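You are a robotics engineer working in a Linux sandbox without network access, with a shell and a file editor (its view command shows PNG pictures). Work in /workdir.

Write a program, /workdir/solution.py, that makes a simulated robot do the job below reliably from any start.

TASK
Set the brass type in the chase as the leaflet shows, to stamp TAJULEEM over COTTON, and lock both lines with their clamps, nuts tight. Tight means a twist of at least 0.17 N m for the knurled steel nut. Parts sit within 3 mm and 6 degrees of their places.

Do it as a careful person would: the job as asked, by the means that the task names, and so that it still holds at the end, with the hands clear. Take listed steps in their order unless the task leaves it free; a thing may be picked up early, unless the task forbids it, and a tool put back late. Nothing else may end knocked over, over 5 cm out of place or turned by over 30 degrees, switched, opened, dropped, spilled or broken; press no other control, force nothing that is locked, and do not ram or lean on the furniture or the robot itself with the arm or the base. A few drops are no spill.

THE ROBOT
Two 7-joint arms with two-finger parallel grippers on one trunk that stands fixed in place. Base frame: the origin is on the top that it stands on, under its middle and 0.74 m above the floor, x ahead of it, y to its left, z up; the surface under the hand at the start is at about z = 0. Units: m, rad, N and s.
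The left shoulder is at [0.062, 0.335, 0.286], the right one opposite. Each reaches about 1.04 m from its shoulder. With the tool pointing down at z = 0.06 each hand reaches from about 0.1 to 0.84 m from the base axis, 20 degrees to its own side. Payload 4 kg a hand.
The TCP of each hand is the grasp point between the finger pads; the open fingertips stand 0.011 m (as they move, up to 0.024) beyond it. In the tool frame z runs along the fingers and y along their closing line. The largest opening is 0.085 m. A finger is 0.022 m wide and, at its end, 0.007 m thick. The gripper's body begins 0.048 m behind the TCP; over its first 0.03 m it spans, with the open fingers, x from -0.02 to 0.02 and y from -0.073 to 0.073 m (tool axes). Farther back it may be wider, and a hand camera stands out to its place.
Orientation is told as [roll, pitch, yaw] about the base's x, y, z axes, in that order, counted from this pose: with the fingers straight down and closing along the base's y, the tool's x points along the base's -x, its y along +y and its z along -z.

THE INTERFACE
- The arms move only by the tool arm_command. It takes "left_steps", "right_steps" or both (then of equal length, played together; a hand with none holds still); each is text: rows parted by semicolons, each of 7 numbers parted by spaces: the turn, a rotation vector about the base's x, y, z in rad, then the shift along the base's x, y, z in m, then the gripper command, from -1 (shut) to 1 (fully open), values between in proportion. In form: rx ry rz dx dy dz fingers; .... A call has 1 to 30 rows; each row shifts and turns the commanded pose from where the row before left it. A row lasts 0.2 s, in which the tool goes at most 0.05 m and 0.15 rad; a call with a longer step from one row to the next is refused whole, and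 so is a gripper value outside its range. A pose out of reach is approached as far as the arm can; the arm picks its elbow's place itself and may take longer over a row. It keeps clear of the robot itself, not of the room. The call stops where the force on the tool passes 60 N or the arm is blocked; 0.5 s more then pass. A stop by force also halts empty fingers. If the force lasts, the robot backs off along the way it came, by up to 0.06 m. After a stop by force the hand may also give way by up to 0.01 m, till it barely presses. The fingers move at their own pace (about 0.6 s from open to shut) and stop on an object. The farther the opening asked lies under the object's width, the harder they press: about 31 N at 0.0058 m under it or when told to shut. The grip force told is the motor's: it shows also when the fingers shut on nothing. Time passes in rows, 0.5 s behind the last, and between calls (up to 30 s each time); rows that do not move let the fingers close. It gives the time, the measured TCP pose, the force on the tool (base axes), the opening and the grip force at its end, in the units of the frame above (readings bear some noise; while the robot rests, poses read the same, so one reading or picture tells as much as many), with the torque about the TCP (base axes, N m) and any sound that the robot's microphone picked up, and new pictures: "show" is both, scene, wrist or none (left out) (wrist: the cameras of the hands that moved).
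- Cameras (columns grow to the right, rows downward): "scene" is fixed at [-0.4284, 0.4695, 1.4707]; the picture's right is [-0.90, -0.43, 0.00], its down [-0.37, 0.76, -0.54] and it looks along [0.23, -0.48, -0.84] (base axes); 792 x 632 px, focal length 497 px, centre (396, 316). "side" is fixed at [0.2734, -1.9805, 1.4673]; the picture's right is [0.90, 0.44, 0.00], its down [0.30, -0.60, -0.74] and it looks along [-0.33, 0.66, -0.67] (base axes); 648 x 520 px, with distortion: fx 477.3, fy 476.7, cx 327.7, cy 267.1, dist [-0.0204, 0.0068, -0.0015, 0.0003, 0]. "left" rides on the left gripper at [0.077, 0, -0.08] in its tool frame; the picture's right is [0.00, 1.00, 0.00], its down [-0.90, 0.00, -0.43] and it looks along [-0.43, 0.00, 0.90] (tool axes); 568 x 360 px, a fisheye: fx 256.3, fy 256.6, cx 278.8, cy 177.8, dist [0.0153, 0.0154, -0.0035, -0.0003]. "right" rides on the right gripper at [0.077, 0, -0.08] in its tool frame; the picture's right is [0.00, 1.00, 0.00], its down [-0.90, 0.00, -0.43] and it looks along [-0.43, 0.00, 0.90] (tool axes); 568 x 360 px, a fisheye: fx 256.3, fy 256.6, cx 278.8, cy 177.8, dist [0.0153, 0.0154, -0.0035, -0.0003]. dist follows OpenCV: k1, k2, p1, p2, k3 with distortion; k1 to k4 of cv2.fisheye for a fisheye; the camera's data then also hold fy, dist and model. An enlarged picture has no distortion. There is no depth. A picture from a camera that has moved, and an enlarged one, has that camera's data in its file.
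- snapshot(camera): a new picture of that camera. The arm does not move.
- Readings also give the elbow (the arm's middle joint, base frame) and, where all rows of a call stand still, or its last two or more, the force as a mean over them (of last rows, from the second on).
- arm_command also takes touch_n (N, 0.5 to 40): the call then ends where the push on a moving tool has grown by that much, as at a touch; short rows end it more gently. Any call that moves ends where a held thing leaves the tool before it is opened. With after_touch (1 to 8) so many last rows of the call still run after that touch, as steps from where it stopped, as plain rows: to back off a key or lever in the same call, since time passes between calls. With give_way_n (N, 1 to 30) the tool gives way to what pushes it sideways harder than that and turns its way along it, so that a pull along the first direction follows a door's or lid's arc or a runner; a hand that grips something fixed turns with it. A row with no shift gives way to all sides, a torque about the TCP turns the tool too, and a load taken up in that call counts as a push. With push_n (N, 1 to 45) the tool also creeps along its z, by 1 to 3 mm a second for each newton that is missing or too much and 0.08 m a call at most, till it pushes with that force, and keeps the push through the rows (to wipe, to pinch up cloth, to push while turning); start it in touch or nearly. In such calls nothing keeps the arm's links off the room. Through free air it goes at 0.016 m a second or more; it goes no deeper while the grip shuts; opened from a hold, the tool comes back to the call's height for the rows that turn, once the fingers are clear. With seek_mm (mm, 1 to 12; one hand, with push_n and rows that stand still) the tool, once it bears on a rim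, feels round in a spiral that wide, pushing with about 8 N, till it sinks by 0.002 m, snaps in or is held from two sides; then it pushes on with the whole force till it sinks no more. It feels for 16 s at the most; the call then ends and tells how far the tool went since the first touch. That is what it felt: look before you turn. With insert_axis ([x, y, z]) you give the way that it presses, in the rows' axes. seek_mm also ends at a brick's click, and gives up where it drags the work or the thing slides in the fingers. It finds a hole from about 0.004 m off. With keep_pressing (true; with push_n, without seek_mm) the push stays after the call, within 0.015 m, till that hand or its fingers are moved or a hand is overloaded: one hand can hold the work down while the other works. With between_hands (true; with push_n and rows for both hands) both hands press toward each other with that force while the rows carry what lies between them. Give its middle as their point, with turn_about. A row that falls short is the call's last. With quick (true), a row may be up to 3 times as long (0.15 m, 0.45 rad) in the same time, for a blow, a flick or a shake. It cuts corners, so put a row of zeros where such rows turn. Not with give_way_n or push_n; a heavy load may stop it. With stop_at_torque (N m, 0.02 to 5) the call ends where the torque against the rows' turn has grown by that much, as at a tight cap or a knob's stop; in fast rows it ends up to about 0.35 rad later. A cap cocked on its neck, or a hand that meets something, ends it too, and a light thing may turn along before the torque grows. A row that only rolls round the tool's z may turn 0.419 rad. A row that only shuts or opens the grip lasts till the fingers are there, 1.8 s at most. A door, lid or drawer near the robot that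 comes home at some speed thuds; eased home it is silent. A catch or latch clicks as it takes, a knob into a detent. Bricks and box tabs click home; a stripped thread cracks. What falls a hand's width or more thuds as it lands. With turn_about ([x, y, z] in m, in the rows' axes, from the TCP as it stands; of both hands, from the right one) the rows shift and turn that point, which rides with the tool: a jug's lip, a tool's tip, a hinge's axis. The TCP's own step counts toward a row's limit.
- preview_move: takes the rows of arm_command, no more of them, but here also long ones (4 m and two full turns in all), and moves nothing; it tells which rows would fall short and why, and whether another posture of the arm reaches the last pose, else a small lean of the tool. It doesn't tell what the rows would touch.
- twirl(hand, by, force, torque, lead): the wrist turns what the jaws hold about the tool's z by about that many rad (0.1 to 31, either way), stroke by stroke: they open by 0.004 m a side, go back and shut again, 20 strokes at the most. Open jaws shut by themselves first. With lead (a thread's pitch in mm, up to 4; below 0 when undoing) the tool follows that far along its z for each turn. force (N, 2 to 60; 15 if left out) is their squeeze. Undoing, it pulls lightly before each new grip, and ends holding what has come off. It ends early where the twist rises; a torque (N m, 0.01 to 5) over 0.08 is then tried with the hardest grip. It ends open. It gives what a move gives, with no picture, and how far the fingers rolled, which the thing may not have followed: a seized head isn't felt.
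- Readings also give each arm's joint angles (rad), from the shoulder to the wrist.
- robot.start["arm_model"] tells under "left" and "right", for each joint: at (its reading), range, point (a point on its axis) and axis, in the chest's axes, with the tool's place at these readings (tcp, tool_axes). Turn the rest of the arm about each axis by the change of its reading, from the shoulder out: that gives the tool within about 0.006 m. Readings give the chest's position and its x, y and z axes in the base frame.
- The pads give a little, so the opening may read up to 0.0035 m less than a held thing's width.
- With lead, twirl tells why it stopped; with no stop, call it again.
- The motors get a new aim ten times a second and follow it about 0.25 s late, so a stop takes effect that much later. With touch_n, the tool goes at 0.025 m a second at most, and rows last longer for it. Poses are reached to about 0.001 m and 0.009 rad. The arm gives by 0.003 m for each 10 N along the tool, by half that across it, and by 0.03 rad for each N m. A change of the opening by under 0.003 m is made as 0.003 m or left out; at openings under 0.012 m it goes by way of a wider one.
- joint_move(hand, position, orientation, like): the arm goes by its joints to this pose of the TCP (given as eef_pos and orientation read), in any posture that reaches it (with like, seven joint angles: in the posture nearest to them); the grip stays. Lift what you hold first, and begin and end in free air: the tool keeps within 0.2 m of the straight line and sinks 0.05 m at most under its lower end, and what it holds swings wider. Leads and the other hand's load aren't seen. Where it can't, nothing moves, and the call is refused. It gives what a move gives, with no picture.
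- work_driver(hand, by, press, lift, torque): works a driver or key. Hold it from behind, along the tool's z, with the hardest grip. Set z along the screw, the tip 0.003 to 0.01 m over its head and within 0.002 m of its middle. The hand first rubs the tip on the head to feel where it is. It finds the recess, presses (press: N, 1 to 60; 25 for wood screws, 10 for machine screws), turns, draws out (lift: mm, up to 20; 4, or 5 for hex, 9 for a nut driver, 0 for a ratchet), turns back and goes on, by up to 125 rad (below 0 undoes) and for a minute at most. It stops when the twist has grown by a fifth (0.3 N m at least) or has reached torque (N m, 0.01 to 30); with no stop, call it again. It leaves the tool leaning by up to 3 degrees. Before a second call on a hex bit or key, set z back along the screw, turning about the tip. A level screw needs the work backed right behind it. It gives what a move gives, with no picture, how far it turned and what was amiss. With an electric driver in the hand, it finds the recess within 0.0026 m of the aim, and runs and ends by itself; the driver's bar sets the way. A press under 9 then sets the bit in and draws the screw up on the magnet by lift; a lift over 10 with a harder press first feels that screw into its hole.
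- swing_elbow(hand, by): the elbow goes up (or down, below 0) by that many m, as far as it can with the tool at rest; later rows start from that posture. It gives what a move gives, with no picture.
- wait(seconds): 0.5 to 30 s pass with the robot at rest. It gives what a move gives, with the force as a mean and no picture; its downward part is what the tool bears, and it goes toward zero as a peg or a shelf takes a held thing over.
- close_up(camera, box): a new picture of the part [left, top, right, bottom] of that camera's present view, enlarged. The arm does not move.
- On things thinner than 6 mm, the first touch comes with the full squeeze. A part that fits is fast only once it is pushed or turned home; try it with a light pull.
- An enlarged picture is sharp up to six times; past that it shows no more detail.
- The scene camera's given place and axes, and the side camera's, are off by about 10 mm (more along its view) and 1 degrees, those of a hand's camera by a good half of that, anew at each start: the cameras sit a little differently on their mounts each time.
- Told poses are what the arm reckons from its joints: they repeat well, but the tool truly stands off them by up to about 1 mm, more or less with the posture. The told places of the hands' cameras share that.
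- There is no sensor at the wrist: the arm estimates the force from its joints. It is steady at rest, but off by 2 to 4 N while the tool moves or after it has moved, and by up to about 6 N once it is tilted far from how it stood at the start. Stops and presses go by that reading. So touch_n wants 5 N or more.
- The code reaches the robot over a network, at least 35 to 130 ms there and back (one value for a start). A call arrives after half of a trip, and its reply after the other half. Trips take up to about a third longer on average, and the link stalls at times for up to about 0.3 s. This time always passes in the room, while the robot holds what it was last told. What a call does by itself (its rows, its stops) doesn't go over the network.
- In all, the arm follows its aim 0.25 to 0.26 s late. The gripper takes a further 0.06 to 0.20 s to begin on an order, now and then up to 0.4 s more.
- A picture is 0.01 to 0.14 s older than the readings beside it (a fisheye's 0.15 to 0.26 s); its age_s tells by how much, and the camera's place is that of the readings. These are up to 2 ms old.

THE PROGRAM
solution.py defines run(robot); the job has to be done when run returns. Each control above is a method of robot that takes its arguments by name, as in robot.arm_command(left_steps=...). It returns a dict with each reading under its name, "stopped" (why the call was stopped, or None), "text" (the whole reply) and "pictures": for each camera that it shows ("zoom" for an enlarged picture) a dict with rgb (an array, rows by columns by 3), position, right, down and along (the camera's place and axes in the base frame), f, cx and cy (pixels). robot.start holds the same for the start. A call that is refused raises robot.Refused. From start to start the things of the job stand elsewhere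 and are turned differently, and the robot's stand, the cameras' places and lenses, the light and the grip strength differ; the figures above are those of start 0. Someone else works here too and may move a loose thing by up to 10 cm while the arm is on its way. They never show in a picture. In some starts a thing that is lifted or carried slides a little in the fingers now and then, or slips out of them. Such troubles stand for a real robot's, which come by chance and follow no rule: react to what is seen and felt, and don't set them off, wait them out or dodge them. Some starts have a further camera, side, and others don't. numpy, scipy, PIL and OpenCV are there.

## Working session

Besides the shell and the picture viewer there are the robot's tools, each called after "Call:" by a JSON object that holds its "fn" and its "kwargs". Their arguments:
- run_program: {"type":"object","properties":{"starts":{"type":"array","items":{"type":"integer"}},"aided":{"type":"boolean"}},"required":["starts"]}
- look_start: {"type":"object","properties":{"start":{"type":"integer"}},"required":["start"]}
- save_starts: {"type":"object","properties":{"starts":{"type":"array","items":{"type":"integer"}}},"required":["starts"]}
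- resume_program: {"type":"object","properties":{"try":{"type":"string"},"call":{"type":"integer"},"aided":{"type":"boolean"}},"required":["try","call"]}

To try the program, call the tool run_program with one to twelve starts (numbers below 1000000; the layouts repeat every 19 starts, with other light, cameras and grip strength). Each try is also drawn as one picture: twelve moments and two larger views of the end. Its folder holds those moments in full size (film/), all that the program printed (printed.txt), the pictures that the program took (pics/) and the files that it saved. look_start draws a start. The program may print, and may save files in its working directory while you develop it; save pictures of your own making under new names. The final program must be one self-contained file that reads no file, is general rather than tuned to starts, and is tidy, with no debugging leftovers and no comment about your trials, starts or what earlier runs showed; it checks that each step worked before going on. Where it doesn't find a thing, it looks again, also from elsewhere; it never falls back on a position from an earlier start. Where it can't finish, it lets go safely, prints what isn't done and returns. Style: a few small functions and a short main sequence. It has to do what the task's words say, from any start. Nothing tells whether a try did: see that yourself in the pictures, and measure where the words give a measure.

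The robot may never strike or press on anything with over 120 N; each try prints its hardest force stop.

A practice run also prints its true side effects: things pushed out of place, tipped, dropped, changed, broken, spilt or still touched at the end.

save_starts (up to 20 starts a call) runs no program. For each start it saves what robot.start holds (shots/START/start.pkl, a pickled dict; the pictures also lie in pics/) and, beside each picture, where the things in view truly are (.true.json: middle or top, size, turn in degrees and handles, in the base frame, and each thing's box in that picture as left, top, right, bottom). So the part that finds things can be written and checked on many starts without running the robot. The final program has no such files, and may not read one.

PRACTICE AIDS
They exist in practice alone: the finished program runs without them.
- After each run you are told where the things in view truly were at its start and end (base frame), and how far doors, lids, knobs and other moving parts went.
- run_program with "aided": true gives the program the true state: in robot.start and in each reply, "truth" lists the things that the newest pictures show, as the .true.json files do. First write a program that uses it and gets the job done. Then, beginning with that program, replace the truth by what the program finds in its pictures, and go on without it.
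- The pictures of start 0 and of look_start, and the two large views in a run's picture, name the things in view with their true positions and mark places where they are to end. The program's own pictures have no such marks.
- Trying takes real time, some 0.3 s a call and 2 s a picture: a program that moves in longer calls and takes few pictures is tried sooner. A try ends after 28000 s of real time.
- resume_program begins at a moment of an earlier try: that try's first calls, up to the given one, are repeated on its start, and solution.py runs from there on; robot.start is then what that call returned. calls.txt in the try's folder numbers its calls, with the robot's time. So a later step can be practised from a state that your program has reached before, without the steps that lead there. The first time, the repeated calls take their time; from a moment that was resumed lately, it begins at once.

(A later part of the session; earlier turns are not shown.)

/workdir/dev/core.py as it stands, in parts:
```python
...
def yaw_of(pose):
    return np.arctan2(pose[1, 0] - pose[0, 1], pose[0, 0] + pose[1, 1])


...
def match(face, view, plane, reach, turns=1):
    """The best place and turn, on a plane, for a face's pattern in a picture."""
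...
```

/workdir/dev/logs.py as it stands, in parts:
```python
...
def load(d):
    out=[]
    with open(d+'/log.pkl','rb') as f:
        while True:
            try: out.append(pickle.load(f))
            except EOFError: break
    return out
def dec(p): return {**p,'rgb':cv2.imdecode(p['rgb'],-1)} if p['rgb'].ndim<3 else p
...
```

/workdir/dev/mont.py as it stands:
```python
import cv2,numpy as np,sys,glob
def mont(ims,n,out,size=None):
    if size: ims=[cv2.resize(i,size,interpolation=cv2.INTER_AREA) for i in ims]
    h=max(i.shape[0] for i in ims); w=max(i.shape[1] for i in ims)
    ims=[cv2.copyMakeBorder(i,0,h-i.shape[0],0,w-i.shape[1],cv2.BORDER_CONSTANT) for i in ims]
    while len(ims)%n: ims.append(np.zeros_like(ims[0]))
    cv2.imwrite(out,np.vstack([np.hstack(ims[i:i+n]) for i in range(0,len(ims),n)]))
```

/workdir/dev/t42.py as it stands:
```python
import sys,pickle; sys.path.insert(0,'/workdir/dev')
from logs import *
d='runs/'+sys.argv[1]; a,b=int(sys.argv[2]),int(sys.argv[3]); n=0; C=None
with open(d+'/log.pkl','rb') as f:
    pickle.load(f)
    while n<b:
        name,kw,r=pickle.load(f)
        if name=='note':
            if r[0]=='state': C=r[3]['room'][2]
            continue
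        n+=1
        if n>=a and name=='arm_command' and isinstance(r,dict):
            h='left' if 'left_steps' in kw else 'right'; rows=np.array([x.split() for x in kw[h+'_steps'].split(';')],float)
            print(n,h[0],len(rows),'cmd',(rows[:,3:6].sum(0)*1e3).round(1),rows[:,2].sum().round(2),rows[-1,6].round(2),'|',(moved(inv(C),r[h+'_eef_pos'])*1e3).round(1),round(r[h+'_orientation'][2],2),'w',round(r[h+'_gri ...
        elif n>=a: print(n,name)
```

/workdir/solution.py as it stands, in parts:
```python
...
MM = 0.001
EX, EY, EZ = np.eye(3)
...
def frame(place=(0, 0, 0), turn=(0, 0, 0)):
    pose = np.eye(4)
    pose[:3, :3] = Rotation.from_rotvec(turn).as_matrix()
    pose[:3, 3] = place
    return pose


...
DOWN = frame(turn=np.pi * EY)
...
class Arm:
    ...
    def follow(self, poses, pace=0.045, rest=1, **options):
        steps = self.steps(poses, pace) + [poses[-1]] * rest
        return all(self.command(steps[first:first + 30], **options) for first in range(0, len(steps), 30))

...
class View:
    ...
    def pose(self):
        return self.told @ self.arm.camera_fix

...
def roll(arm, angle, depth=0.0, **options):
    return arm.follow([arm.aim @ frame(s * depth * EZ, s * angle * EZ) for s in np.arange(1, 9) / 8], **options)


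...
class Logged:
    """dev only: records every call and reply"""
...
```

```bash
cd /workdir && python3 - <<'EOF'
import pickle
f=open('runs/045_start17/log.pkl','rb'); pickle.load(f); n=0
while n<1112:
    name,kw,r=pickle.load(f)
    if name=='note': continue
    n+=1
    if n in (963,964,965,1015,1110,1111): print(n,{k:(v[:150] if isinstance(v,str) else v) for k,v in kw.items()}); print(r['text']); print()
EOF
python3 dev/t42.py 045_start17 1065 1115 | cut -c1-170 | grep -v " r 2 cmd"
```

```text
963 {'right_steps': '-0.00000 0.00000 -0.00000 0.00000 0.00000 0.00000 -0.22118'}
t: 1349.5
left_eef_pos: [0.5803, 0.3353, 0.6598]
left_orientation: [0.003, 0.798, -3.141]
left_contact_force: [-2.1, -0.1, -1.1]
left_mean force: [-2.13, -0.09, -1.07]
left_wrist_torque: [-0.08, -0.33, 0.06]
left_grip_width: 0.0853
left_grip_force: 0.1
left_joint angles: [-0.007, 0.082, 0.023, 0.915, -0.026, 1.347, 0.024]
left_elbow: [0.095, 0.3361, 0.7049]
right_eef_pos: [0.3305, 0.1546, 0.0464]
right_orientation: [-0.002, -0.003, 2.311]
right_contact_force: [-0.2, 2.8, -1.6]
right_mean force: [-0.2, 3.08, -1.51]
right_wrist_torque: [-0.45, -0.14, -0.04]
right_grip_width: 0.0333
right_grip_force: 0.0
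right_joint angles: [1.11, 0.853, 0.094, 1.436, -0.098, 0.855, -1.815]
right_elbow: [0.206, -0.048, 0.5619]
right joints allow a turn about the tool's z of: [1.92, -5.76]
chest position: [0.0002, -0.0, 0.2858]
chest axes: [[1.0, 0.0, 0.0], [0.0, 1.0, 0.0], [0.0, 0.0, 1.0]]
head pan, tilt: [0.208, 1.096]

964 {'right_steps': '0.00000 -0.00000 -0.00000 -0.00000 -0.00000 0.00164 -0.22118'}
t: 1350.2
left_eef_pos: [0.5803, 0.3353, 0.6598]
left_orientation: [0.003, 0.798, -3.141]
left_contact_force: [-2.1, -0.1, -1.1]
left_wrist_torque: [-0.08, -0.33, 0.07]
left_grip_width: 0.0853
left_grip_force: 0.1
left_joint angles: [-0.007, 0.082, 0.023, 0.915, -0.026, 1.347, 0.024]
left_elbow: [0.095, 0.3361, 0.7049]
right_eef_pos: [0.3306, 0.1548, 0.0466]
right_orientation: [-0.002, -0.003, 2.311]
right_contact_force: [-0.3, 2.8, -1.6]
right_wrist_torque: [-0.44, -0.15, -0.05]
right_grip_width: 0.0333
right_grip_force: 0.1
right_joint angles: [1.11, 0.852, 0.094, 1.436, -0.098, 0.855, -1.815]
right_elbow: [0.206, -0.048, 0.5619]
right joints allow a turn about the tool's z of: [1.92, -5.76]
chest position: [0.0002, -0.0, 0.2858]
chest axes: [[1.0, 0.0, 0.0], [0.0, 1.0, 0.0], [0.0, 0.0, 1.0]]
head pan, tilt: [0.208, 1.096]

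965 {'right_steps': '-0.00038 -0.00039 0.13143 0.00000 0.00000 0.00000 -0.22118;-0.00038 -0.00039 0.13143 0.00000 0.00000 0.00000 -0.22118;-0.00038 -0.00039 0.13143 0.0000'}
t: 1356.8
left_eef_pos: [0.5803, 0.3353, 0.6598]
left_orientation: [0.003, 0.798, -3.141]
left_contact_force: [-2.2, 0.0, -1.0]
left_wrist_torque: [-0.09, -0.32, 0.07]
left_grip_width: 0.0853
left_grip_force: 0.1
left_joint angles: [-0.007, 0.082, 0.023, 0.915, -0.026, 1.347, 0.024]
left_elbow: [0.095, 0.3361, 0.7049]
right_eef_pos: [0.3301, 0.155, 0.0458]
right_orientation: [0.003, -0.003, -0.023]
right_contact_force: [0.6, 1.9, -0.5]
right_wrist_torque: [-0.22, 0.1, 0.05]
right_grip_width: 0.0333
right_grip_force: 0.1
right_joint angles: [0.637, 1.037, -0.843, 1.415, 0.831, 1.059, 1.475]
right_elbow: [0.3541, -0.1217, 0.504]
right joints allow a turn about the tool's z of: [5.76, -1.745]
chest position: [0.0002, -0.0, 0.2858]
chest axes: [[1.0, 0.0, 0.0], [0.0, 1.0, 0.0], [0.0, 0.0, 1.0]]
head pan, tilt: [0.208, 1.096]

1015 {'right_steps': '0.00000 0.00000 0.00000 -0.00000 -0.00000 0.00164 -0.20235'}
t: 1437.7
left_eef_pos: [0.5803, 0.3354, 0.6598]
left_orientation: [0.003, 0.798, -3.141]
left_contact_force: [-2.1, 0.3, -1.3]
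left_wrist_torque: [-0.11, -0.37, 0.06]
left_grip_width: 0.0853
left_grip_force: 0.1
left_joint angles: [-0.007, 0.082, 0.023, 0.915, -0.026, 1.347, 0.024]
left_elbow: [0.095, 0.3361, 0.7049]
right_eef_pos: [0.3303, 0.155, 0.0422]
right_orientation: [-0.004, -0.002, 2.209]
right_contact_force: [0.1, 2.2, -1.8]
right_wrist_torque: [-0.2, -0.06, 0.23]
right_grip_width: 0.0343
right_grip_force: 0.1
right_joint angles: [1.133, 0.86, 0.133, 1.44, -0.136, 0.846, -1.888]
right_elbow: [0.1999, -0.043, 0.5601]
right joints allow a turn about the tool's z of: [1.745, -5.76]
chest position: [0.0002, -0.0, 0.2858]
chest axes: [[1.0, 0.0, 0.0], [0.0, 1.0, 0.0], [0.0, 0.0, 1.0]]
head pan, tilt: [0.208, 1.096]

1110 {'right_steps': '-0.00028 -0.00173 -0.06998 0.00000 0.00000 0.00000 -1.00000;-0.00000 0.00000 -0.00000 0.00000 0.00000 0.00000 -1.00000'}
t: 1596.1
left_eef_pos: [0.5803, 0.3353, 0.6598]
left_orientation: [0.003, 0.798, -3.141]
left_contact_force: [-2.1, 0.5, -0.9]
left_wrist_torque: [-0.15, -0.32, 0.0]
left_grip_width: 0.0853
left_grip_force: 0.0
left_joint angles: [-0.007, 0.082, 0.023, 0.915, -0.026, 1.347, 0.024]
left_elbow: [0.095, 0.3361, 0.7049]
right_eef_pos: [0.3148, 0.1661, 0.0429]
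right_orientation: [0.005, -0.004, 2.712]
right_contact_force: [-0.1, 0.6, -1.3]
right_wrist_torque: [0.04, -0.06, 0.0]
right_grip_width: 0.0
right_grip_force: 33.0
right_joint angles: [1.115, 0.869, 0.042, 1.412, -0.047, 0.867, -1.487]
right_elbow: [0.206, -0.0442, 0.5571]
right joints allow a turn about the tool's z of: [2.269, -5.236]
chest position: [0.0002, -0.0, 0.2858]
chest axes: [[1.0, 0.0, 0.0], [0.0, 1.0, 0.0], [0.0, 0.0, 1.0]]
head pan, tilt: [0.208, 1.096]
stopped in row 2 (right hand): the held thing left the tool; the commanded pose is now the measured one

1111 {'right_steps': '0.00000 -0.00000 -0.00000 0.00010 0.00005 0.01766 -1.00000;-0.00000 -0.00000 -0.00000 0.00010 0.00005 0.01766 -1.00000;-0.00000 0.00000 0.00000 0.0000'}
t: 1597.3
left_eef_pos: [0.5803, 0.3353, 0.6598]
left_orientation: [0.003, 0.798, -3.141]
left_contact_force: [-2.1, 0.4, -0.9]
left_wrist_torque: [-0.14, -0.32, 0.0]
left_grip_width: 0.0853
left_grip_force: 0.2
left_joint angles: [-0.007, 0.082, 0.023, 0.915, -0.026, 1.347, 0.024]
left_elbow: [0.095, 0.3361, 0.7049]
right_eef_pos: [0.3157, 0.1668, 0.0786]
right_orientation: [0.005, -0.004, 2.712]
right_contact_force: [0.3, 1.4, -1.0]
right_wrist_torque: [-0.15, 0.02, 0.1]
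right_grip_width: 0.0
right_grip_force: 32.7
right_joint angles: [1.117, 0.815, 0.047, 1.389, -0.045, 0.944, -1.489]
right_elbow: [0.1989, -0.0571, 0.574]
right joints allow a turn about the tool's z of: [2.269, -5.236]
chest position: [0.0002, -0.0, 0.2858]
chest axes: [[1.0, 0.0, 0.0], [0.0, 1.0, 0.0], [0.0, 0.0, 1.0]]
head pan, tilt: [0.208, 1.096]

1065 r 1 cmd [0. 0. 0.] 0.0 -0.23 | [-74.2 -23.6  41.9] 2.21 w 32.8 [-1.  1. -2.] -0.09  
1066 r 1 cmd [0.  0.  1.6] 0.0 -0.23 | [-74.9 -23.1  41.4] 2.2 w 33.3 [-0. -0.  4.] -0.06  
1067 r 30 cmd [0. 0. 0.] 4.03 -0.23 | [-76.7 -27.   41.2] -0.06 w 33.3 [-4.  2.  8.] -0.21  
1068 r 6 cmd [0. 0. 0.] 0.67 -0.23 | [-74.5 -25.7  40.8] 0.61 w 33.5 [-3. -1.  6.] -0.06  
1069 r 1 cmd [0. 0. 0.] 0.0 -1.0 | [-74.5 -24.5  42.2] 0.61 w 23.9 [-2. -3. 10.] -0.1  
1070 r 30 cmd [ 0.   0.  -1.5] -4.0 -1.0 | [-74.8 -22.8  42. ] 2.9 w 23.7 [-1. -2. 12.] -0.04  
1071 r 1 cmd [0. 0. 0.] 0.0 -1.0 | [-74.8 -22.8  42. ] 2.9 w 23.7 [-1. -2. 12.] -0.08  
1082 r 1 cmd [0. 0. 0.] 0.0 -0.21 | [-74.2 -23.1  41.6] 2.2 w 33.5 [ 0.  2. -2.] -0.17  
1083 r 1 cmd [0.  0.  1.6] 0.0 -0.21 | [-74.7 -22.6  41.2] 2.2 w 34.1 [1. 0. 8.] -0.08  
1084 r 30 cmd [0. 0. 0.] 4.03 -0.21 | [-77.5 -27.7  41.2] -0.06 w 34.1 [-6.  1. 10.] -0.08  
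1085 r 6 cmd [0. 0. 0.] 0.67 -0.21 | [-75.1 -25.7  40.3] 0.62 w 34.1 [-2. -1.  8.] -0.07  
1086 r 1 cmd [0. 0. 0.] 0.0 -1.0 | [-74.6 -24.4  42.1] 0.62 w 23.7 [-3. -3. 10.] 0.01  
1087 r 30 cmd [ 0.   0.  -1.5] -4.0 -1.0 | [-73.9 -18.1  42.1] 2.91 w 23.7 [ 5. -3. 15.] 0.5  
1088 r 1 cmd [0. 0. 0.] 0.0 -1.0 | [-73.9 -18.1  42.1] 2.91 w 23.7 [ 5. -2. 14.] 0.45  
1099 r 1 cmd [0. 0. 0.] 0.0 -0.2 | [-67.9 -17.7  42.3] 2.21 w 33.5 [ 1.  2. -2.] -0.12  
1100 r 1 cmd [-7.1  6.6  4.2] 0.0 -0.2 | [-80.  -29.6  40. ] 2.2 w 33.5 [ 3. -3.  5.] -0.02  
1101 r 10 cmd [0. 0. 0.] 1.2 -0.2 | [-78.4 -35.9  40.5] -2.89 w 34.3 [-7. -5. 10.] -0.19  
1102 r 1 cmd [0. 0. 0.] 0.0 -1.0 | [-73.1 -34.   42. ] -2.89 w 23.9 [ -8. -15.  15.] -0.05  
1103 r 3 cmd [ 0. -0. -1.] -0.2 -1.0 | [-75.4 -36.2  42. ] -3.08 w 23.1 [ -9. -14.  15.] 0.29  
1111 r 3 cmd [ 0.2  0.1 35.3] 0.0 -1.0 | [-86.5 -38.9  77.6] 2.71 w 0.0 [ 0.  1. -1.] 0.1  
1112 r 22 cmd [ -48.3 -687.7   27.5] 2.0 1.0 | [601.3 -87.2 105. ] -1.57 w 84.8 [ 1.  2. -0.] 0.04  
1113 close_up
1114 snapshot
1115 r 11 cmd [-12.3  53.8   2.5] -1.03 1.0 | [547.3 -98.9 106.7] -2.6 w 84.8 [-1. -1. -1.] -0.09  
```

```bash
cd /workdir && cat > dev/t44.py <<'EOF'
import sys,pickle; import numpy as np
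A=[];B=[];Y=[]
for run in sys.argv[1:]:
    f=open('runs/'+run+'/log.pkl','rb'); pickle.load(f); last=None; lastrest=False; n=0
    while n<900:
        try: name,kw,r=pickle.load(f)
        except Exception: break
        if name=='note': continue
        n+=1
        if name=='arm_command' and isinstance(r,dict):
            h='left' if 'left_steps' in kw else 'right'; rows=np.array([x.split() for x in kw[h+'_steps'].split(';')],float)
            rest=not rows[-1,:6].any()
            if last and rest and lastrest and len(rows)>10 and not r['stopped'] and last[0]==h:
                d=np.array(r[h+'_eef_pos'])-last[1][h+'_eef_pos']
                s=rows[:,3:6].sum(0); s4=np.array([[round(float(v),4) for v in row] for row in rows[:,3:6]]).sum(0)
                if np.abs(d-s).max()<0.004: A+=list(s4-s); Y+=list(d-s)
            last=(h,r); lastrest=rest
A=np.array(A)*1e3;Y=np.array(Y)*1e3
print(len(A),A.std(),Y.std(),(A@Y)/(A@A),(Y-A).std(), Y.std()/np.sqrt(A@A))
EOF
python3 dev/t44.py 045_start13 045_start14 045_start16 045_start18 045_start34 040_start57 040_start59 040_start63 040_start64; grep -n "^ *9[56][0-9]" runs/045_start17/calls.txt | sed -n 1,4p | cut -c1-400
```

```text
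978 0.38236223716785533 0.6134949411181043 0.229595423805498 0.668526682796492 0.05090918269475538
950:950 1330.4 s arm_command
951:951 1337.0 s arm_command
952:952 1337.7 s arm_command
953:953 1338.7 s arm_command
```

```bash
cd /workdir && cat > dev/rolltest.py <<'EOF'


def run(robot):
    robot = Logged(robot)
    arm = Arm(robot, 'right')
    def say(what): print(what, (arm.pose[:3, 3] / MM).round(1), ((arm.pose - arm.aim)[:3, 3] / MM).round(1), round(arm.roll, 2))
    arm.grip = 0.033
    arm.follow([frame([0.4, -0.1, 0.25], 0 * EZ) @ DOWN], rest=2); say('start')
    roll(arm, -2.2 - arm.roll); say('wound')
    for depth in (1.64, 1.64, 1.64, 0, 0, 3, 3, 1.2, 1.2):
        roll(arm, 4, depth * MM); say(f'down {depth}')
        arm.follow([frame(depth * MM * EZ) @ arm.aim], rest=0); say('  up')
        roll(arm, -4); say('  back')
EOF
dev/build.sh rolltest.py 2>&1 | tail -1; cat dev/build.sh dev/final.sh; tail -20 solution.py
```

```text
1752 dev/core.py
#!/bin/bash
# usage: build.sh [tail]  -> core.py (clean) and solution.py (clean + dev tail)
cd /workdir
cat src/*.py > dev/core.py
if [ -n "$1" ]; then cat dev/core.py dev/logger.py dev/$1 > solution.py; else cp dev/core.py solution.py; fi
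python3 -m py_compile solution.py && wc -l dev/core.py
#!/bin/bash
cd /workdir; cat src/*.py > dev/core.py
python3 - <<'PY'
import re
s=''.join(l for l in open('dev/core.py') if '# DEV' not in l)
s=re.sub(r'\n{4,}','\n\n\n',s)
open('solution.py','w').write(s)
PY
python3 -m py_compile solution.py && wc -l solution.py
    room.middle, room.leaflet, room.chase = state['room']
    room.filled = [slot for slot in SLOTS if any(np.allclose(slot.pose, p) for _, p in state['locked'])]
    room.sightings = [Part(FACES[f], p, s) for f, p, s in state['sightings']]
    for arm, values in zip(room.arms, state['arms']):
        arm.read(now); arm.__dict__.update(values)
    return room, k
STATE = None


def run(robot):
    robot = Logged(robot)
    arm = Arm(robot, 'right')
    def say(what): print(what, (arm.pose[:3, 3] / MM).round(1), ((arm.pose - arm.aim)[:3, 3] / MM).round(1), round(arm.roll, 2))
    arm.grip = 0.033
    arm.follow([frame([0.4, -0.1, 0.25], 0 * EZ) @ DOWN], rest=2); say('start')
    roll(arm, -2.2 - arm.roll); say('wound')
    for depth in (1.64, 1.64, 1.64, 0, 0, 3, 3, 1.2, 1.2):
        roll(arm, 4, depth * MM); say(f'down {depth}')
        arm.follow([frame(depth * MM * EZ) @ arm.aim], rest=0); say('  up')
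        roll(arm, -4); say('  back')
```

Call:
{"fn": "run_program", "kwargs": {"starts": [0]}}

```text
start 0: the program ran to its end; ended at 143 s after 47 calls; force stops 0; side effects: none; picture: runs/046_start0/film.png
truly, at the start (base frame, m): brass t letter middle [0.486, -0.287, 0.012], turned 31.0 degrees; brass a letter middle [0.216, -0.11, 0.012], turned 3.0 degrees; brass j letter middle [0.438, 0.14, 0.012], turned -19.0 degrees; brass u letter middle [0.09, -0.182, 0.012], turned 1.0 degrees; brass l letter middle [0.258, 0.139, 0.012], turned -167.0 degrees; brass e letter middle [0.229, -0.245, 0.012], turned 138.0 degrees; brass e letter middle [0.361, -0.28, 0.012], turned 5.0 degrees; brass m letter middle [0.124, 0.091, 0.012], turned -178.0 degrees; blue wedge clamp middle [0.432, 0.259, 0.01], turned 167.0 degrees; blank spacer middle [0.124, 0.174, 0.01], turned 108.0 degrees; brass c letter middle [0.386, 0.39, 0.022], turned 68.0 degrees; brass o letter middle [0.513, -0.132, 0.012], turned -97.0 degrees; brass t letter middle [0.321, 0.251, 0.02], turned -97.0 degrees; brass t letter middle [0.164, -0.266, 0.012], turned 108.0 degrees; brass o letter middle [0.19, 0.126, 0.012], turned 13.0 degrees; brass n letter middle [0.483, -0.089, 0.012], turned -134.0 degrees
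truly, at the end (base frame, m): brass t letter middle [0.486, -0.287, 0.012], turned 31.0 degrees; brass a letter middle [0.216, -0.11, 0.012], turned 3.0 degrees; brass j letter middle [0.438, 0.14, 0.012], turned -19.0 degrees; brass u letter middle [0.09, -0.182, 0.012], turned 1.0 degrees; brass l letter middle [0.258, 0.139, 0.012], turned -167.0 degrees; brass e letter middle [0.229, -0.245, 0.012], turned 138.0 degrees; brass e letter middle [0.361, -0.28, 0.012], turned 5.0 degrees; brass m letter middle [0.124, 0.091, 0.012], turned -178.0 degrees; blue wedge clamp middle [0.432, 0.259, 0.01], turned 167.0 degrees; blank spacer middle [0.124, 0.174, 0.01], turned 108.0 degrees; brass c letter middle [0.386, 0.39, 0.022], turned 68.0 degrees; brass o letter middle [0.513, -0.132, 0.012], turned -97.0 degrees; brass t letter middle [0.321, 0.251, 0.02], turned -97.0 degrees; brass t letter middle [0.164, -0.266, 0.012], turned 108.0 degrees; brass o letter middle [0.19, 0.126, 0.012], turned 13.0 degrees; brass n letter middle [0.483, -0.089, 0.012], turned -134.0 degrees
start [399.6 -99.9 249.9] [-0.4  0.1 -0.1] -2.55
wound [ 399.9 -100.2  249.7] [-0.1 -0.2 -0.3] -2.22
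down 1.64 [ 399.8 -100.   247.2] [-0.2  0.  -1.2] 1.46
  up [ 400.  -100.1  247.9] [ 0.  -0.1 -2.1] 1.46
  back [399.8 -99.7 248.3] [-0.2  0.3 -1.7] -2.22
down 1.64 [ 399.7 -100.1  245.6] [-0.3 -0.1 -2.8] 1.47
  up [399.8 -99.7 246.9] [-0.2  0.3 -3.1] 1.47
  back [400.3 -99.7 247.4] [ 0.3  0.3 -2.6] -2.22
down 1.64 [400.5 -99.8 244.2] [ 0.5  0.2 -4.2] 1.46
  up [ 400.3 -100.1  245.3] [ 0.3 -0.1 -4.7] 1.46
  back [400.  -99.6 245.6] [ 0.   0.4 -4.4] -2.22
down 0 [400.  -99.9 245.8] [ 0.   0.1 -4.2] 1.47
  up [400.  -99.9 245.8] [ 0.   0.1 -4.2] 1.47
  back [ 400.1 -100.2  245.7] [ 0.1 -0.2 -4.3] -2.22
down 0 [ 400.2 -100.4  245.4] [ 0.2 -0.4 -4.6] 1.46
  up [ 400.3 -100.4  245.5] [ 0.3 -0.4 -4.5] 1.46
  back [400.1 -99.8 245.8] [ 0.1  0.2 -4.2] -2.22
down 3 [399.9 -99.9 242.7] [-0.1  0.1 -4.3] 1.47
  up [400.  -99.9 246.3] [ 0.   0.1 -3.7] 1.47
  back [ 399.7 -100.   246.1] [-0.3  0.  -3.9] -2.22
down 3 [399.8 -99.9 243.1] [-0.2  0.1 -3.9] 1.48
  up [ 399.8 -100.1  245.7] [-0.2 -0.1 -4.3] 1.48
  back [ 400.  -100.3  245.7] [ 0.  -0.3 -4.3] -2.22
down 1.2 [ 399.9 -100.   246.2] [-0.1  0.  -2.6] 1.47
  up [400.2 -99.8 247.2] [ 0.2  0.2 -2.8] 1.47
  back [400.3 -99.9 247. ] [ 0.3  0.1 -3. ] -2.22
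down 1.2 [ 400.3 -100.1  246.7] [ 0.3 -0.1 -2.1] 1.47
  up [ 400.1 -100.3  248. ] [ 0.1 -0.3 -2. ] 1.47
  back [ 399.7 -100.4  247.7] [-0.3 -0.4 -2.3] -2.22
```

```bash
cd /workdir && cat > dev/t45.py <<'EOF'
import sys,pickle,re,collections; import numpy as np
cnt=collections.Counter()
for run in sys.argv[1:]:
    try: f=open('runs/'+run+'/log.pkl','rb')
    except Exception: continue
    pickle.load(f); n=0
    while n<1500:
        try: name,kw,r=pickle.load(f)
        except Exception: break
        if name=='note': continue
        n+=1
        if name=='arm_command' and isinstance(r,dict):
            for l in r['text'].split('\n'):
                if not re.match(r'(t:|left_|right_|chest|head pan|(left|right) joints allow)',l): cnt[re.sub(r'[-\d.]+','#',l)[:260]+' | stopped=%s'%bool(r['stopped'])]+=1
for k,v in cnt.most_common(20): print(v,k)
EOF
python3 dev/t45.py $(ls runs | grep -E "^04[05]"); for r in $(ls runs | grep -E "^04[05]"); do echo $r $(grep -A12 "== 19" runs/$r/printed.txt | grep "^aim" | head -1 | sed 's/.*chase//') $(grep -A40 "== 20" runs/$r/printed.txt | grep -c "^sits"); done
```

```text
6 stopped in row # (right hand): the held thing left the tool; the commanded pose is now the measured one | stopped=True
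4 stopped in row # (left hand): the held thing left the tool; the commanded pose is now the measured one | stopped=True
3 stopped in row # (right hand): the force on the tool changed by as much as was asked; the commanded pose now lies on the row's line, as far along as the tool got | stopped=True
2 left hand out of reach, approached as far as the arm can: row # (row #: the arm would meet the robot's body; short by # m and # rad) | stopped=False
2 left hand out of reach, approached as far as the arm can: row # (row #: the arm would meet the other arm; short by # m and # rad) | stopped=False
2 stopped in row # (left hand): the force on the tool changed by as much as was asked; the commanded pose now lies on the row's line, as far along as the tool got | stopped=True
1 right hand out of reach, approached as far as the arm can: row # (row #: the arm would meet the robot's body; short by # m and # rad) | stopped=False
1 the left upper arm leant on something, up to # N | stopped=True
1 stops so far: # | stopped=True
1 stopped in row # (left hand): the arm was blocked; the commanded pose is now the measured one | stopped=True
1 the left upper arm leant on something, up to # N | stopped=False
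1 stops so far: # | stopped=False
1 left hand out of reach, approached as far as the arm can: row # (row #: joint # at its end (# is at the shoulder); short by # m and # rad) | stopped=False
040_start57 0.72 [0.9 0.9 1.2] [ 0. 0.05 -0.11] 20
040_start59 0.58 [0.8 0.4 0.8] [-0.01 -0.05 -0.2 ] 20
040_start63 0.56 [0.1 0.7 0.4] [-0. -0.05 -0.14] 20
040_start64 0.56 [0.1 0.6 0.6] [-0.02 -0.02 -0.02] 21
040_start65 0.6 [ 1.5 -0.1 0.1] [-0. -0. -0.07] 20
040_start66 0.6 [0.4 0.3 0.2] [-0. 0.07 -0.05] 20
045_start13 0.59 [ 0.2 -0.9 0.9] [ 0.03 0.03 -0. ] 20
045_start14 0.65 [ 1.2 -0.4 0.1] [-0. 0.01 -0.01] 21
045_start16 0.43 [0.8 0.3 1.5] [-0.02 0.09 -0.04] 21
045_start17 0.62 [-0.2 1.5 -0.6] [ 0.02 -0. 0.01] 0
045_start18 0.59 [ 0.4 0.6 -0.1] [-0.01 0.02 -0.02] 20
045_start34 0.46 [0.5 0. 0.1] [-0.01 0.04 -0.1 ] 21
```

```bash
cd /workdir && grep -A32 "== 18" runs/045_start18/printed.txt | cut -c1-200
```

```text
== 18 nut call 1028 cpu 252
examined nut [0.163 0.324 0.009] 0.97 -> ('nut', np.float64(0.81))
shift False [0.264 0.084 0.001]
take right 1.58 seen 0.84 [-0.5 -0.6 -0.2]
gripped 23.5 23.4 [ 0.0002  0.     -0.0002]
examined nut [0.264 0.084 0.006] 1.0 -> ('nut', np.float64(0.81))
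take right 0.39 seen 0.86 [ 0.2 -0.2 -0.5]
gripped 23.2 23.4 [ 0.0003 -0.0001 -0.0001]
aim 0.69 [ 1.1 -0.2 -0.6] [ 0.   0.6 -0. ] chase 0.63 [0.6 0.5 0.3] [ 0.01  0.   -0.05]
  stud [-0.   0.4  6.5] [ 0.9 -0.5  6.4]
  twists 0.25 [ 0.12  0.11  0.15  0.01  0.15  0.17 -0.    0.09  0.06  0.16] [27. 27. 27. 27. 27. 27. 27. 27. 27. 27.]
  twists 0.41 [-0.18 -0.07 -0.07 -0.21 -0.05 -0.09  0.08 -0.05 -0.07 -0.01] [27. 27. 27. 27. 27. 27. 27. 27. 27. 27.]
  twists 0.3 [-0.1  -0.03 -0.09  0.15  0.15 -0.02 -0.13 -0.06 -0.   -0.05] [40. 40. 40. 40. 40. 40. 40. 40. 40. 40.]
  twists 0.23 [ 0.14 -0.02  0.22  0.18  0.22  0.17  0.31  0.15  0.18  0.28] [27. 27. 27. 27. 27. 27. 27. 27. 27. 27.]
  twists 0.29 [0.12 0.06 0.12 0.22 0.25 0.17 0.08 0.11 0.26 0.3 ] [27. 27. 27. 27. 27. 27. 27. 27. 27. 27.]
  twists 0.26 [0.1  0.07 0.09 0.15 0.21 0.29 0.14 0.16 0.21 0.06] [40. 40. 40. 40. 40. 40. 40. 40. 40. 40.]
  twists 0.11 [0.23 0.12 0.24 0.34 0.31 0.25 0.36 0.25 0.3  0.29] [27. 27. 27. 27. 27. 27. 27. 27. 27. 27.]
  twists 0.19 [0.3  0.1  0.24 0.11 0.22 0.23 0.32 0.37 0.3  0.22] [27. 27. 27. 27. 27. 27. 27. 27. 27. 27.]
  twists 0.33 [0.38 0.3  0.24 0.1  0.18 0.38 0.38 0.25 0.23 0.32] [40. 40. 35. 32. 27. 27. 35. 35. 40. 40.]
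  twists 0.32 [0.18 0.4  0.31 0.23 0.24 0.23 0.27 0.16 0.11 0.31] [27. 32. 35. 40. 40. 40. 35. 35. 32. 27.]
sits nut 0.74 [-0.  -0.1  0.1] [ 0.4 -0.1 -0. ]
== 19 nut call 1255 cpu 287
examined nut [ 0.231 -0.025  0.009] 0.96 -> ('nut', np.float64(0.8))
take right 0.49 seen 0.83 [-0.8 -0.8 -0.4]
gripped 23.5 23.4 [ 0.0004  0.0003 -0.0003]
aim 0.75 [-0.6  0.1 -0.6] [-0.  -0.4 -0. ] chase 0.59 [ 0.4  0.6 -0.1] [-0.01  0.02 -0.02]
  stud [ 0.1 -0.2  7.3] [ 1.4 -1.3  8.4]
  twists 0.28 [0.13 0.11 0.17 0.12 0.11 0.14 0.09 0.05 0.14 0.08] [35. 35. 35. 35. 35. 35. 35. 35. 35. 35.]
  twists 0.3 [-0.05  0.08  0.08 -0.06 -0.05  0.06  0.08  0.11  0.03  0.04] [40. 40. 40. 40. 40. 40. 40. 40. 40. 40.]
  twists 0.42 [-0.16 -0.01 -0.09 -0.03 -0.01 -0.06 -0.04 -0.06 -0.07 -0.06] [27. 27. 27. 27. 27. 27. 27. 27. 27. 27.]
  twists 0.25 [ 0.18  0.16  0.13 -0.03  0.15  0.1   0.17  0.13  0.05  0.27] [40. 40. 40. 40. 40. 40. 40. 40. 40. 40.]
  twists 0.39 [0.11 0.16 0.06 0.09 0.15 0.22 0.07 0.15 0.13 0.01] [27. 27. 27. 27. 27. 27. 27. 27. 27. 27.]
  twists 0.33 [ 0.07  0.08  0.1   0.03  0.03 -0.03  0.05  0.15 -0.02  0.18] [40. 40. 40. 40. 40. 40. 40. 40. 40. 40.]
```

```bash
cd /workdir && cat > dev/t46.py <<'EOF'
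import sys,pickle,re; import numpy as np
for run in sys.argv[1:]:
    try: f=open('runs/'+run+'/log.pkl','rb')
    except Exception: continue
    pickle.load(f); n=0
    while n<3000:
        try: name,kw,r=pickle.load(f)
        except Exception: break
        if name=='note': continue
        n+=1
        if isinstance(r,dict) and re.search('leant|blocked|struck|hit ',r.get('text','')):
            print(run,n,name,[l[:200] for l in r['text'].split('\n') if not re.match(r'(t:|left_|right_|chest|head pan|(left|right) joints allow)',l)])
            for h in('left','right'): print('   ',h,r[h+'_eef_pos'],r[h+'_orientation'],r[h+'_elbow'],r[h+'_joint angles'])
EOF
python3 dev/t46.py $(ls runs | grep -E "^0(3[5-9]|4[0-5])")
```

```text
036_start22 113 arm_command ['the left upper arm leant on something, up to 31 N', 'stops so far: 1', 'stopped in row 2 (left hand): the arm was blocked; the commanded pose is now the measured one']
    left [0.4493, 0.1471, 0.1273] [-0.028, 0.011, 1.623] [0.3829, 0.4438, 0.531] [-0.309, 0.965, -1.358, 1.834, 1.037, 1.234, 0.145]
    right [0.5829, -0.3343, 0.6594] [0.003, 0.801, -3.136] [0.096, -0.3381, 0.7048] [-0.08, 0.089, -0.075, 0.911, 0.002, 1.34, 0.01]
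036_start22 114 arm_command ['the left upper arm leant on something, up to 49 N', 'hardest press of base, trunk or arm so far: 38 N', 'stops so far: 2', 'stopped in row 4 (left hand): the arm was blocked; the commanded pose is now the measured one']
    left [0.4453, 0.1411, 0.1926] [-0.026, 0.016, 1.608] [0.3599, 0.445, 0.558] [-0.333, 0.881, -1.459, 1.745, 0.92, 1.354, 0.227]
    right [0.583, -0.334, 0.6594] [0.003, 0.801, -3.136] [0.096, -0.3381, 0.7048] [-0.079, 0.089, -0.075, 0.911, 0.003, 1.34, 0.01]
036_start27 395 arm_command ['the left upper arm leant on something, up to 46 N', 'hardest press of base, trunk or arm so far: 35 N', 'stops so far: 1', 'stopped in row 12 (left hand): the arm was blocked (upper arm on something outside); the commanded pose is now the measured one']
    left [0.4636, 0.1963, 0.0988] [-0.003, -0.007, 1.557] [0.3441, 0.429, 0.58] [-0.309, 0.81, -1.018, 1.855, 0.845, 0.983, 0.494]
    right [0.5795, -0.3349, 0.6601] [0.0, 0.799, 3.14] [0.0931, -0.3379, 0.705] [-0.07, 0.082, -0.058, 0.916, -0.005, 1.344, 0.012]
037_start39 43 arm_command ['the left upper arm leant on something, up to 56 N', 'hardest press of base, trunk or arm so far: 53 N', 'stops so far: 1', 'stopped in row 4 (left hand): the arm was blocked (upper arm on something outside); the commanded pose is now the measured one']
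    left [0.135, 0.1123, 0.2976] [-0.002, -0.009, 2.353] [0.0209, 0.387, 0.7008] [0.888, -0.159, -0.283, 2.026, -0.047, 1.278, -0.365]
    right [0.5764, -0.3339, 0.6602] [0.002, 0.801, -3.136] [0.0901, -0.3371, 0.7058] [-0.063, 0.073, -0.049, 0.927, -0.009, 1.342, 0.016]
037_start39 46 arm_command ['the left upper arm leant on something, up to 77 N', 'hardest press of base, trunk or arm so far: 72 N', 'stops so far: 2', 'stopped in row 16 (left hand): the arm was blocked (upper arm on something outside); the commanded pose is now the measured one']
    left [0.1315, 0.139, 0.3181] [-0.042, 0.014, 2.164] [-0.068, 0.3831, 0.6829] [0.34, -0.326, -0.621, 2.018, -0.148, 1.379, 0.066]
    right [0.5765, -0.3339, 0.6602] [0.002, 0.799, -3.136] [0.0901, -0.3371, 0.7058] [-0.061, 0.073, -0.049, 0.927, -0.009, 1.342, 0.017]
037_start41 105 arm_command ['the left upper arm leant on something, up to 22 N']
    left [0.445, 0.1426, 0.1054] [-0.002, 0.0, 1.562] [0.4091, 0.4458, 0.491] [-0.291, 1.077, -1.412, 1.836, 1.122, 1.309, 0.134]
    right [0.5849, -0.3276, 0.6596] [0.002, 0.8, -3.138] [0.099, -0.3342, 0.7049] [0.042, 0.093, 0.049, 0.902, -0.007, 1.347, 0.005]
037_start41 106 arm_command ['the left upper arm leant on something, up to 28 N']
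    left [0.4463, 0.143, 0.1049] [-0.002, 0.0, 1.567] [0.4091, 0.4458, 0.491] [-0.291, 1.077, -1.408, 1.833, 1.122, 1.307, 0.134]
    right [0.5849, -0.3278, 0.6595] [0.002, 0.8, -3.138] [0.099, -0.3342, 0.7049] [0.042, 0.093, 0.049, 0.904, -0.007, 1.347, 0.005]
037_start41 107 arm_command ['the left upper arm leant on something, up to 42 N', 'hardest press of base, trunk or arm so far: 42 N']
    left [0.446, 0.143, 0.1049] [-0.002, 0.0, 1.562] [0.4091, 0.4458, 0.491] [-0.291, 1.079, -1.408, 1.833, 1.122, 1.307, 0.138]
    right [0.5848, -0.328, 0.6595] [0.002, 0.8, -3.138] [0.099, -0.3342, 0.7049] [0.042, 0.093, 0.049, 0.904, -0.007, 1.347, 0.005]
037_start41 110 arm_command ['the left upper arm leant on something, up to 64 N', 'hardest press of base, trunk or arm so far: 62 N', 'stops so far: 1', 'stopped in row 2 (left hand): the arm was blocked (upper arm on something outside); the commanded pose is now the measured one']
    left [0.4444, 0.141, 0.1072] [0.007, 0.005, 1.573] [0.4078, 0.4461, 0.4919] [-0.291, 1.073, -1.41, 1.826, 1.107, 1.307, 0.138]
    right [0.5849, -0.3272, 0.6599] [0.002, 0.8, -3.138] [0.099, -0.3342, 0.7049] [0.042, 0.093, 0.047, 0.902, -0.007, 1.347, 0.005]
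037_start41 111 arm_command ['the left upper arm leant on something, up to 22 N', 'hardest press of base, trunk or arm so far: 62 N', 'stops so far: 2', 'stopped in row 2 (left hand): the arm was blocked; the commanded pose is now the measured one']
    left [0.4384, 0.1394, 0.1311] [0.011, 0.007, 1.562] [0.3991, 0.4458, 0.506] [-0.298, 1.035, -1.445, 1.812, 1.054, 1.337, 0.161]
    right [0.5848, -0.3274, 0.6598] [0.002, 0.8, -3.138] [0.099, -0.3342, 0.7049] [0.042, 0.093, 0.049, 0.902, -0.007, 1.347, 0.005]
037_start41 112 arm_command ['the left upper arm leant on something, up to 27 N', 'hardest press of base, trunk or arm so far: 62 N', 'stops so far: 3', 'stopped in row 2 (left hand): the arm was blocked (upper arm on something outside); the commanded pose is now the measured one']
    left [0.4391, 0.1396, 0.1427] [-0.005, 0.002, 1.588] [0.392, 0.445, 0.517] [-0.3, 1.004, -1.452, 1.81, 1.038, 1.342, 0.14]
    right [0.5849, -0.3274, 0.6598] [0.002, 0.8, -3.138] [0.099, -0.3342, 0.7049] [0.042, 0.093, 0.049, 0.902, -0.007, 1.347, 0.005]
037_start41 113 arm_command ['the left upper arm leant on something, up to 43 N', 'hardest press of base, trunk or arm so far: 62 N', 'stops so far: 3']
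    left [0.4362, 0.1408, 0.4499] [-0.008, 0.007, 1.588] [0.2759, 0.3889, 0.6419] [-0.216, 0.574, -1.47, 1.061, 0.621, 1.929, 0.572]
    right [0.5849, -0.3277, 0.6597] [0.002, 0.798, -3.138] [0.099, -0.3342, 0.7049] [0.042, 0.093, 0.049, 0.904, -0.007, 1.347, 0.005]
037_start41 787 arm_command ['the left upper arm leant on something, up to 58 N', 'hardest press of base, trunk or arm so far: 62 N', 'stops so far: 4', 'stopped in row 10 (left hand): the arm was blocked (upper arm on something outside); the commanded pose is now the measured one']
    left [0.3656, 0.2582, 0.0959] [0.0, 0.003, 1.555] [0.2531, 0.4259, 0.647] [-0.428, 0.55, -0.883, 2.215, 0.695, 0.679, 0.635]
    right [0.5844, -0.3274, 0.6604] [0.0, 0.801, 3.14] [0.098, -0.3299, 0.705] [0.152, 0.087, 0.176, 0.911, -0.026, 1.344, 0.01]
037_start46 509 arm_command ['the left upper arm leant on something, up to 62 N', 'hardest press of base, trunk or arm so far: 46 N', 'stops so far: 1', 'stopped in row 10 (left hand): the arm was blocked (upper arm on something outside); the commanded pose is now the measured one']
    left [0.3456, 0.205, 0.0977] [-0.003, 0.0, 1.197] [0.2951, 0.431, 0.62] [-0.372, 0.665, -1.119, 2.217, 0.876, 0.808, 0.607]
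    right [0.5779, -0.3342, 0.6599] [0.004, 0.803, -3.14] [0.09, -0.3358, 0.7059] [-0.007, 0.072, 0.01, 0.93, -0.01, 1.337, 0.016]
037_start46 510 arm_command ['the left upper arm leant on something, up to 24 N', 'hardest press of base, trunk or arm so far: 46 N', 'stops so far: 1']
    left [0.5797, 0.3345, 0.6592] [0.007, 0.801, -3.135] [0.1059, 0.4, 0.6981] [-0.878, 0.213, -1.251, 0.897, 0.408, 1.377, -0.197]
    right [0.5777, -0.3342, 0.66] [0.004, 0.803, -3.14] [0.09, -0.3358, 0.7059] [-0.007, 0.072, 0.01, 0.93, -0.01, 1.337, 0.016]
045_start14 1312 arm_command ['the left upper arm leant on something, up to 19 N', 'stops so far: 1', 'stopped in row 4 (left hand): the arm was blocked; the commanded pose is now the measured one']
    left [0.3426, 0.1348, 0.1579] [-0.065, -0.054, 0.777] [0.2739, 0.394, 0.6431] [-0.248, 0.574, -1.257, 2.103, 0.778, 0.942, 0.923]
    right [0.5769, -0.3343, 0.66] [-0.005, 0.799, 3.14] [0.0911, -0.3381, 0.705] [-0.084, 0.075, -0.072, 0.923, -0.009, 1.344, 0.014]
045_start14 1313 arm_command ['the left upper arm leant on something, up to 12 N', 'stops so far: 1']
    left [0.3902, 0.0989, 0.4499] [-0.063, -0.054, 0.779] [0.228, 0.3699, 0.6701] [-0.171, 0.436, -1.4, 1.185, 0.518, 1.803, 1.304]
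    right [0.5768, -0.334, 0.6601] [-0.005, 0.799, 3.14] [0.0911, -0.3381, 0.705] [-0.082, 0.075, -0.072, 0.923, -0.009, 1.344, 0.012]
```

```bash
cd /workdir && ls runs/037_start41 runs/037_start39 | head -30; python3 - <<'EOF'
import sys; sys.path.insert(0,'dev')
from logs import *
ims=[]
for run in ['037_start41','037_start39','036_start27','045_start14']:
    f=open('runs/'+run+'/log.pkl','rb'); s=pickle.load(f)[2]
    print(run,list(s['pictures']))
    while True:
        name,kw,r=pickle.load(f)
        if name=='note' and r[0]=='state': break
    mid,leaf,ch=r[3]['room']; print(' chase',ch[:3,3].round(3),np.degrees(yaw_of(ch)).round(1),'middle',np.degrees(yaw_of(mid)).round(1),'leaflet',leaf[:3,3].round(3),np.degrees(yaw_of(leaf)).round(1))
    ims.append(cv2.resize(dec(s['pictures']['scene'])['rgb'][:,:,::-1],(640,510)))
mont(ims,2,'m1.png')
EOF
```

```text
runs/037_start39:
calls.txt
film
film.png
log.pkl
pics
printed.txt
solution.py

runs/037_start41:
calls.txt
film
film.png
log.pkl
pics
printed.txt
solution.py
037_start41 ['scene', 'right', 'left', 'side']
 chase [ 0.355 -0.118  0.001] -90.0 middle -90.0 leaflet [ 0.517 -0.073  0.021] -94.0
037_start39 ['scene', 'right', 'left', 'side']
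 chase [0.369 0.005 0.001] -0.1 middle -0.0 leaflet [0.481 0.107 0.021] -0.0
036_start27 ['scene', 'right', 'left', 'side']
 chase [ 0.355 -0.118  0.001] -90.2 middle -90.0 leaflet [ 0.479 -0.136  0.021] -90.0
045_start14 ['scene', 'right', 'left', 'side']
 chase [0.369 0.005 0.001] -0.1 middle -0.0 leaflet [0.357 0.168 0.021] -10.0
```

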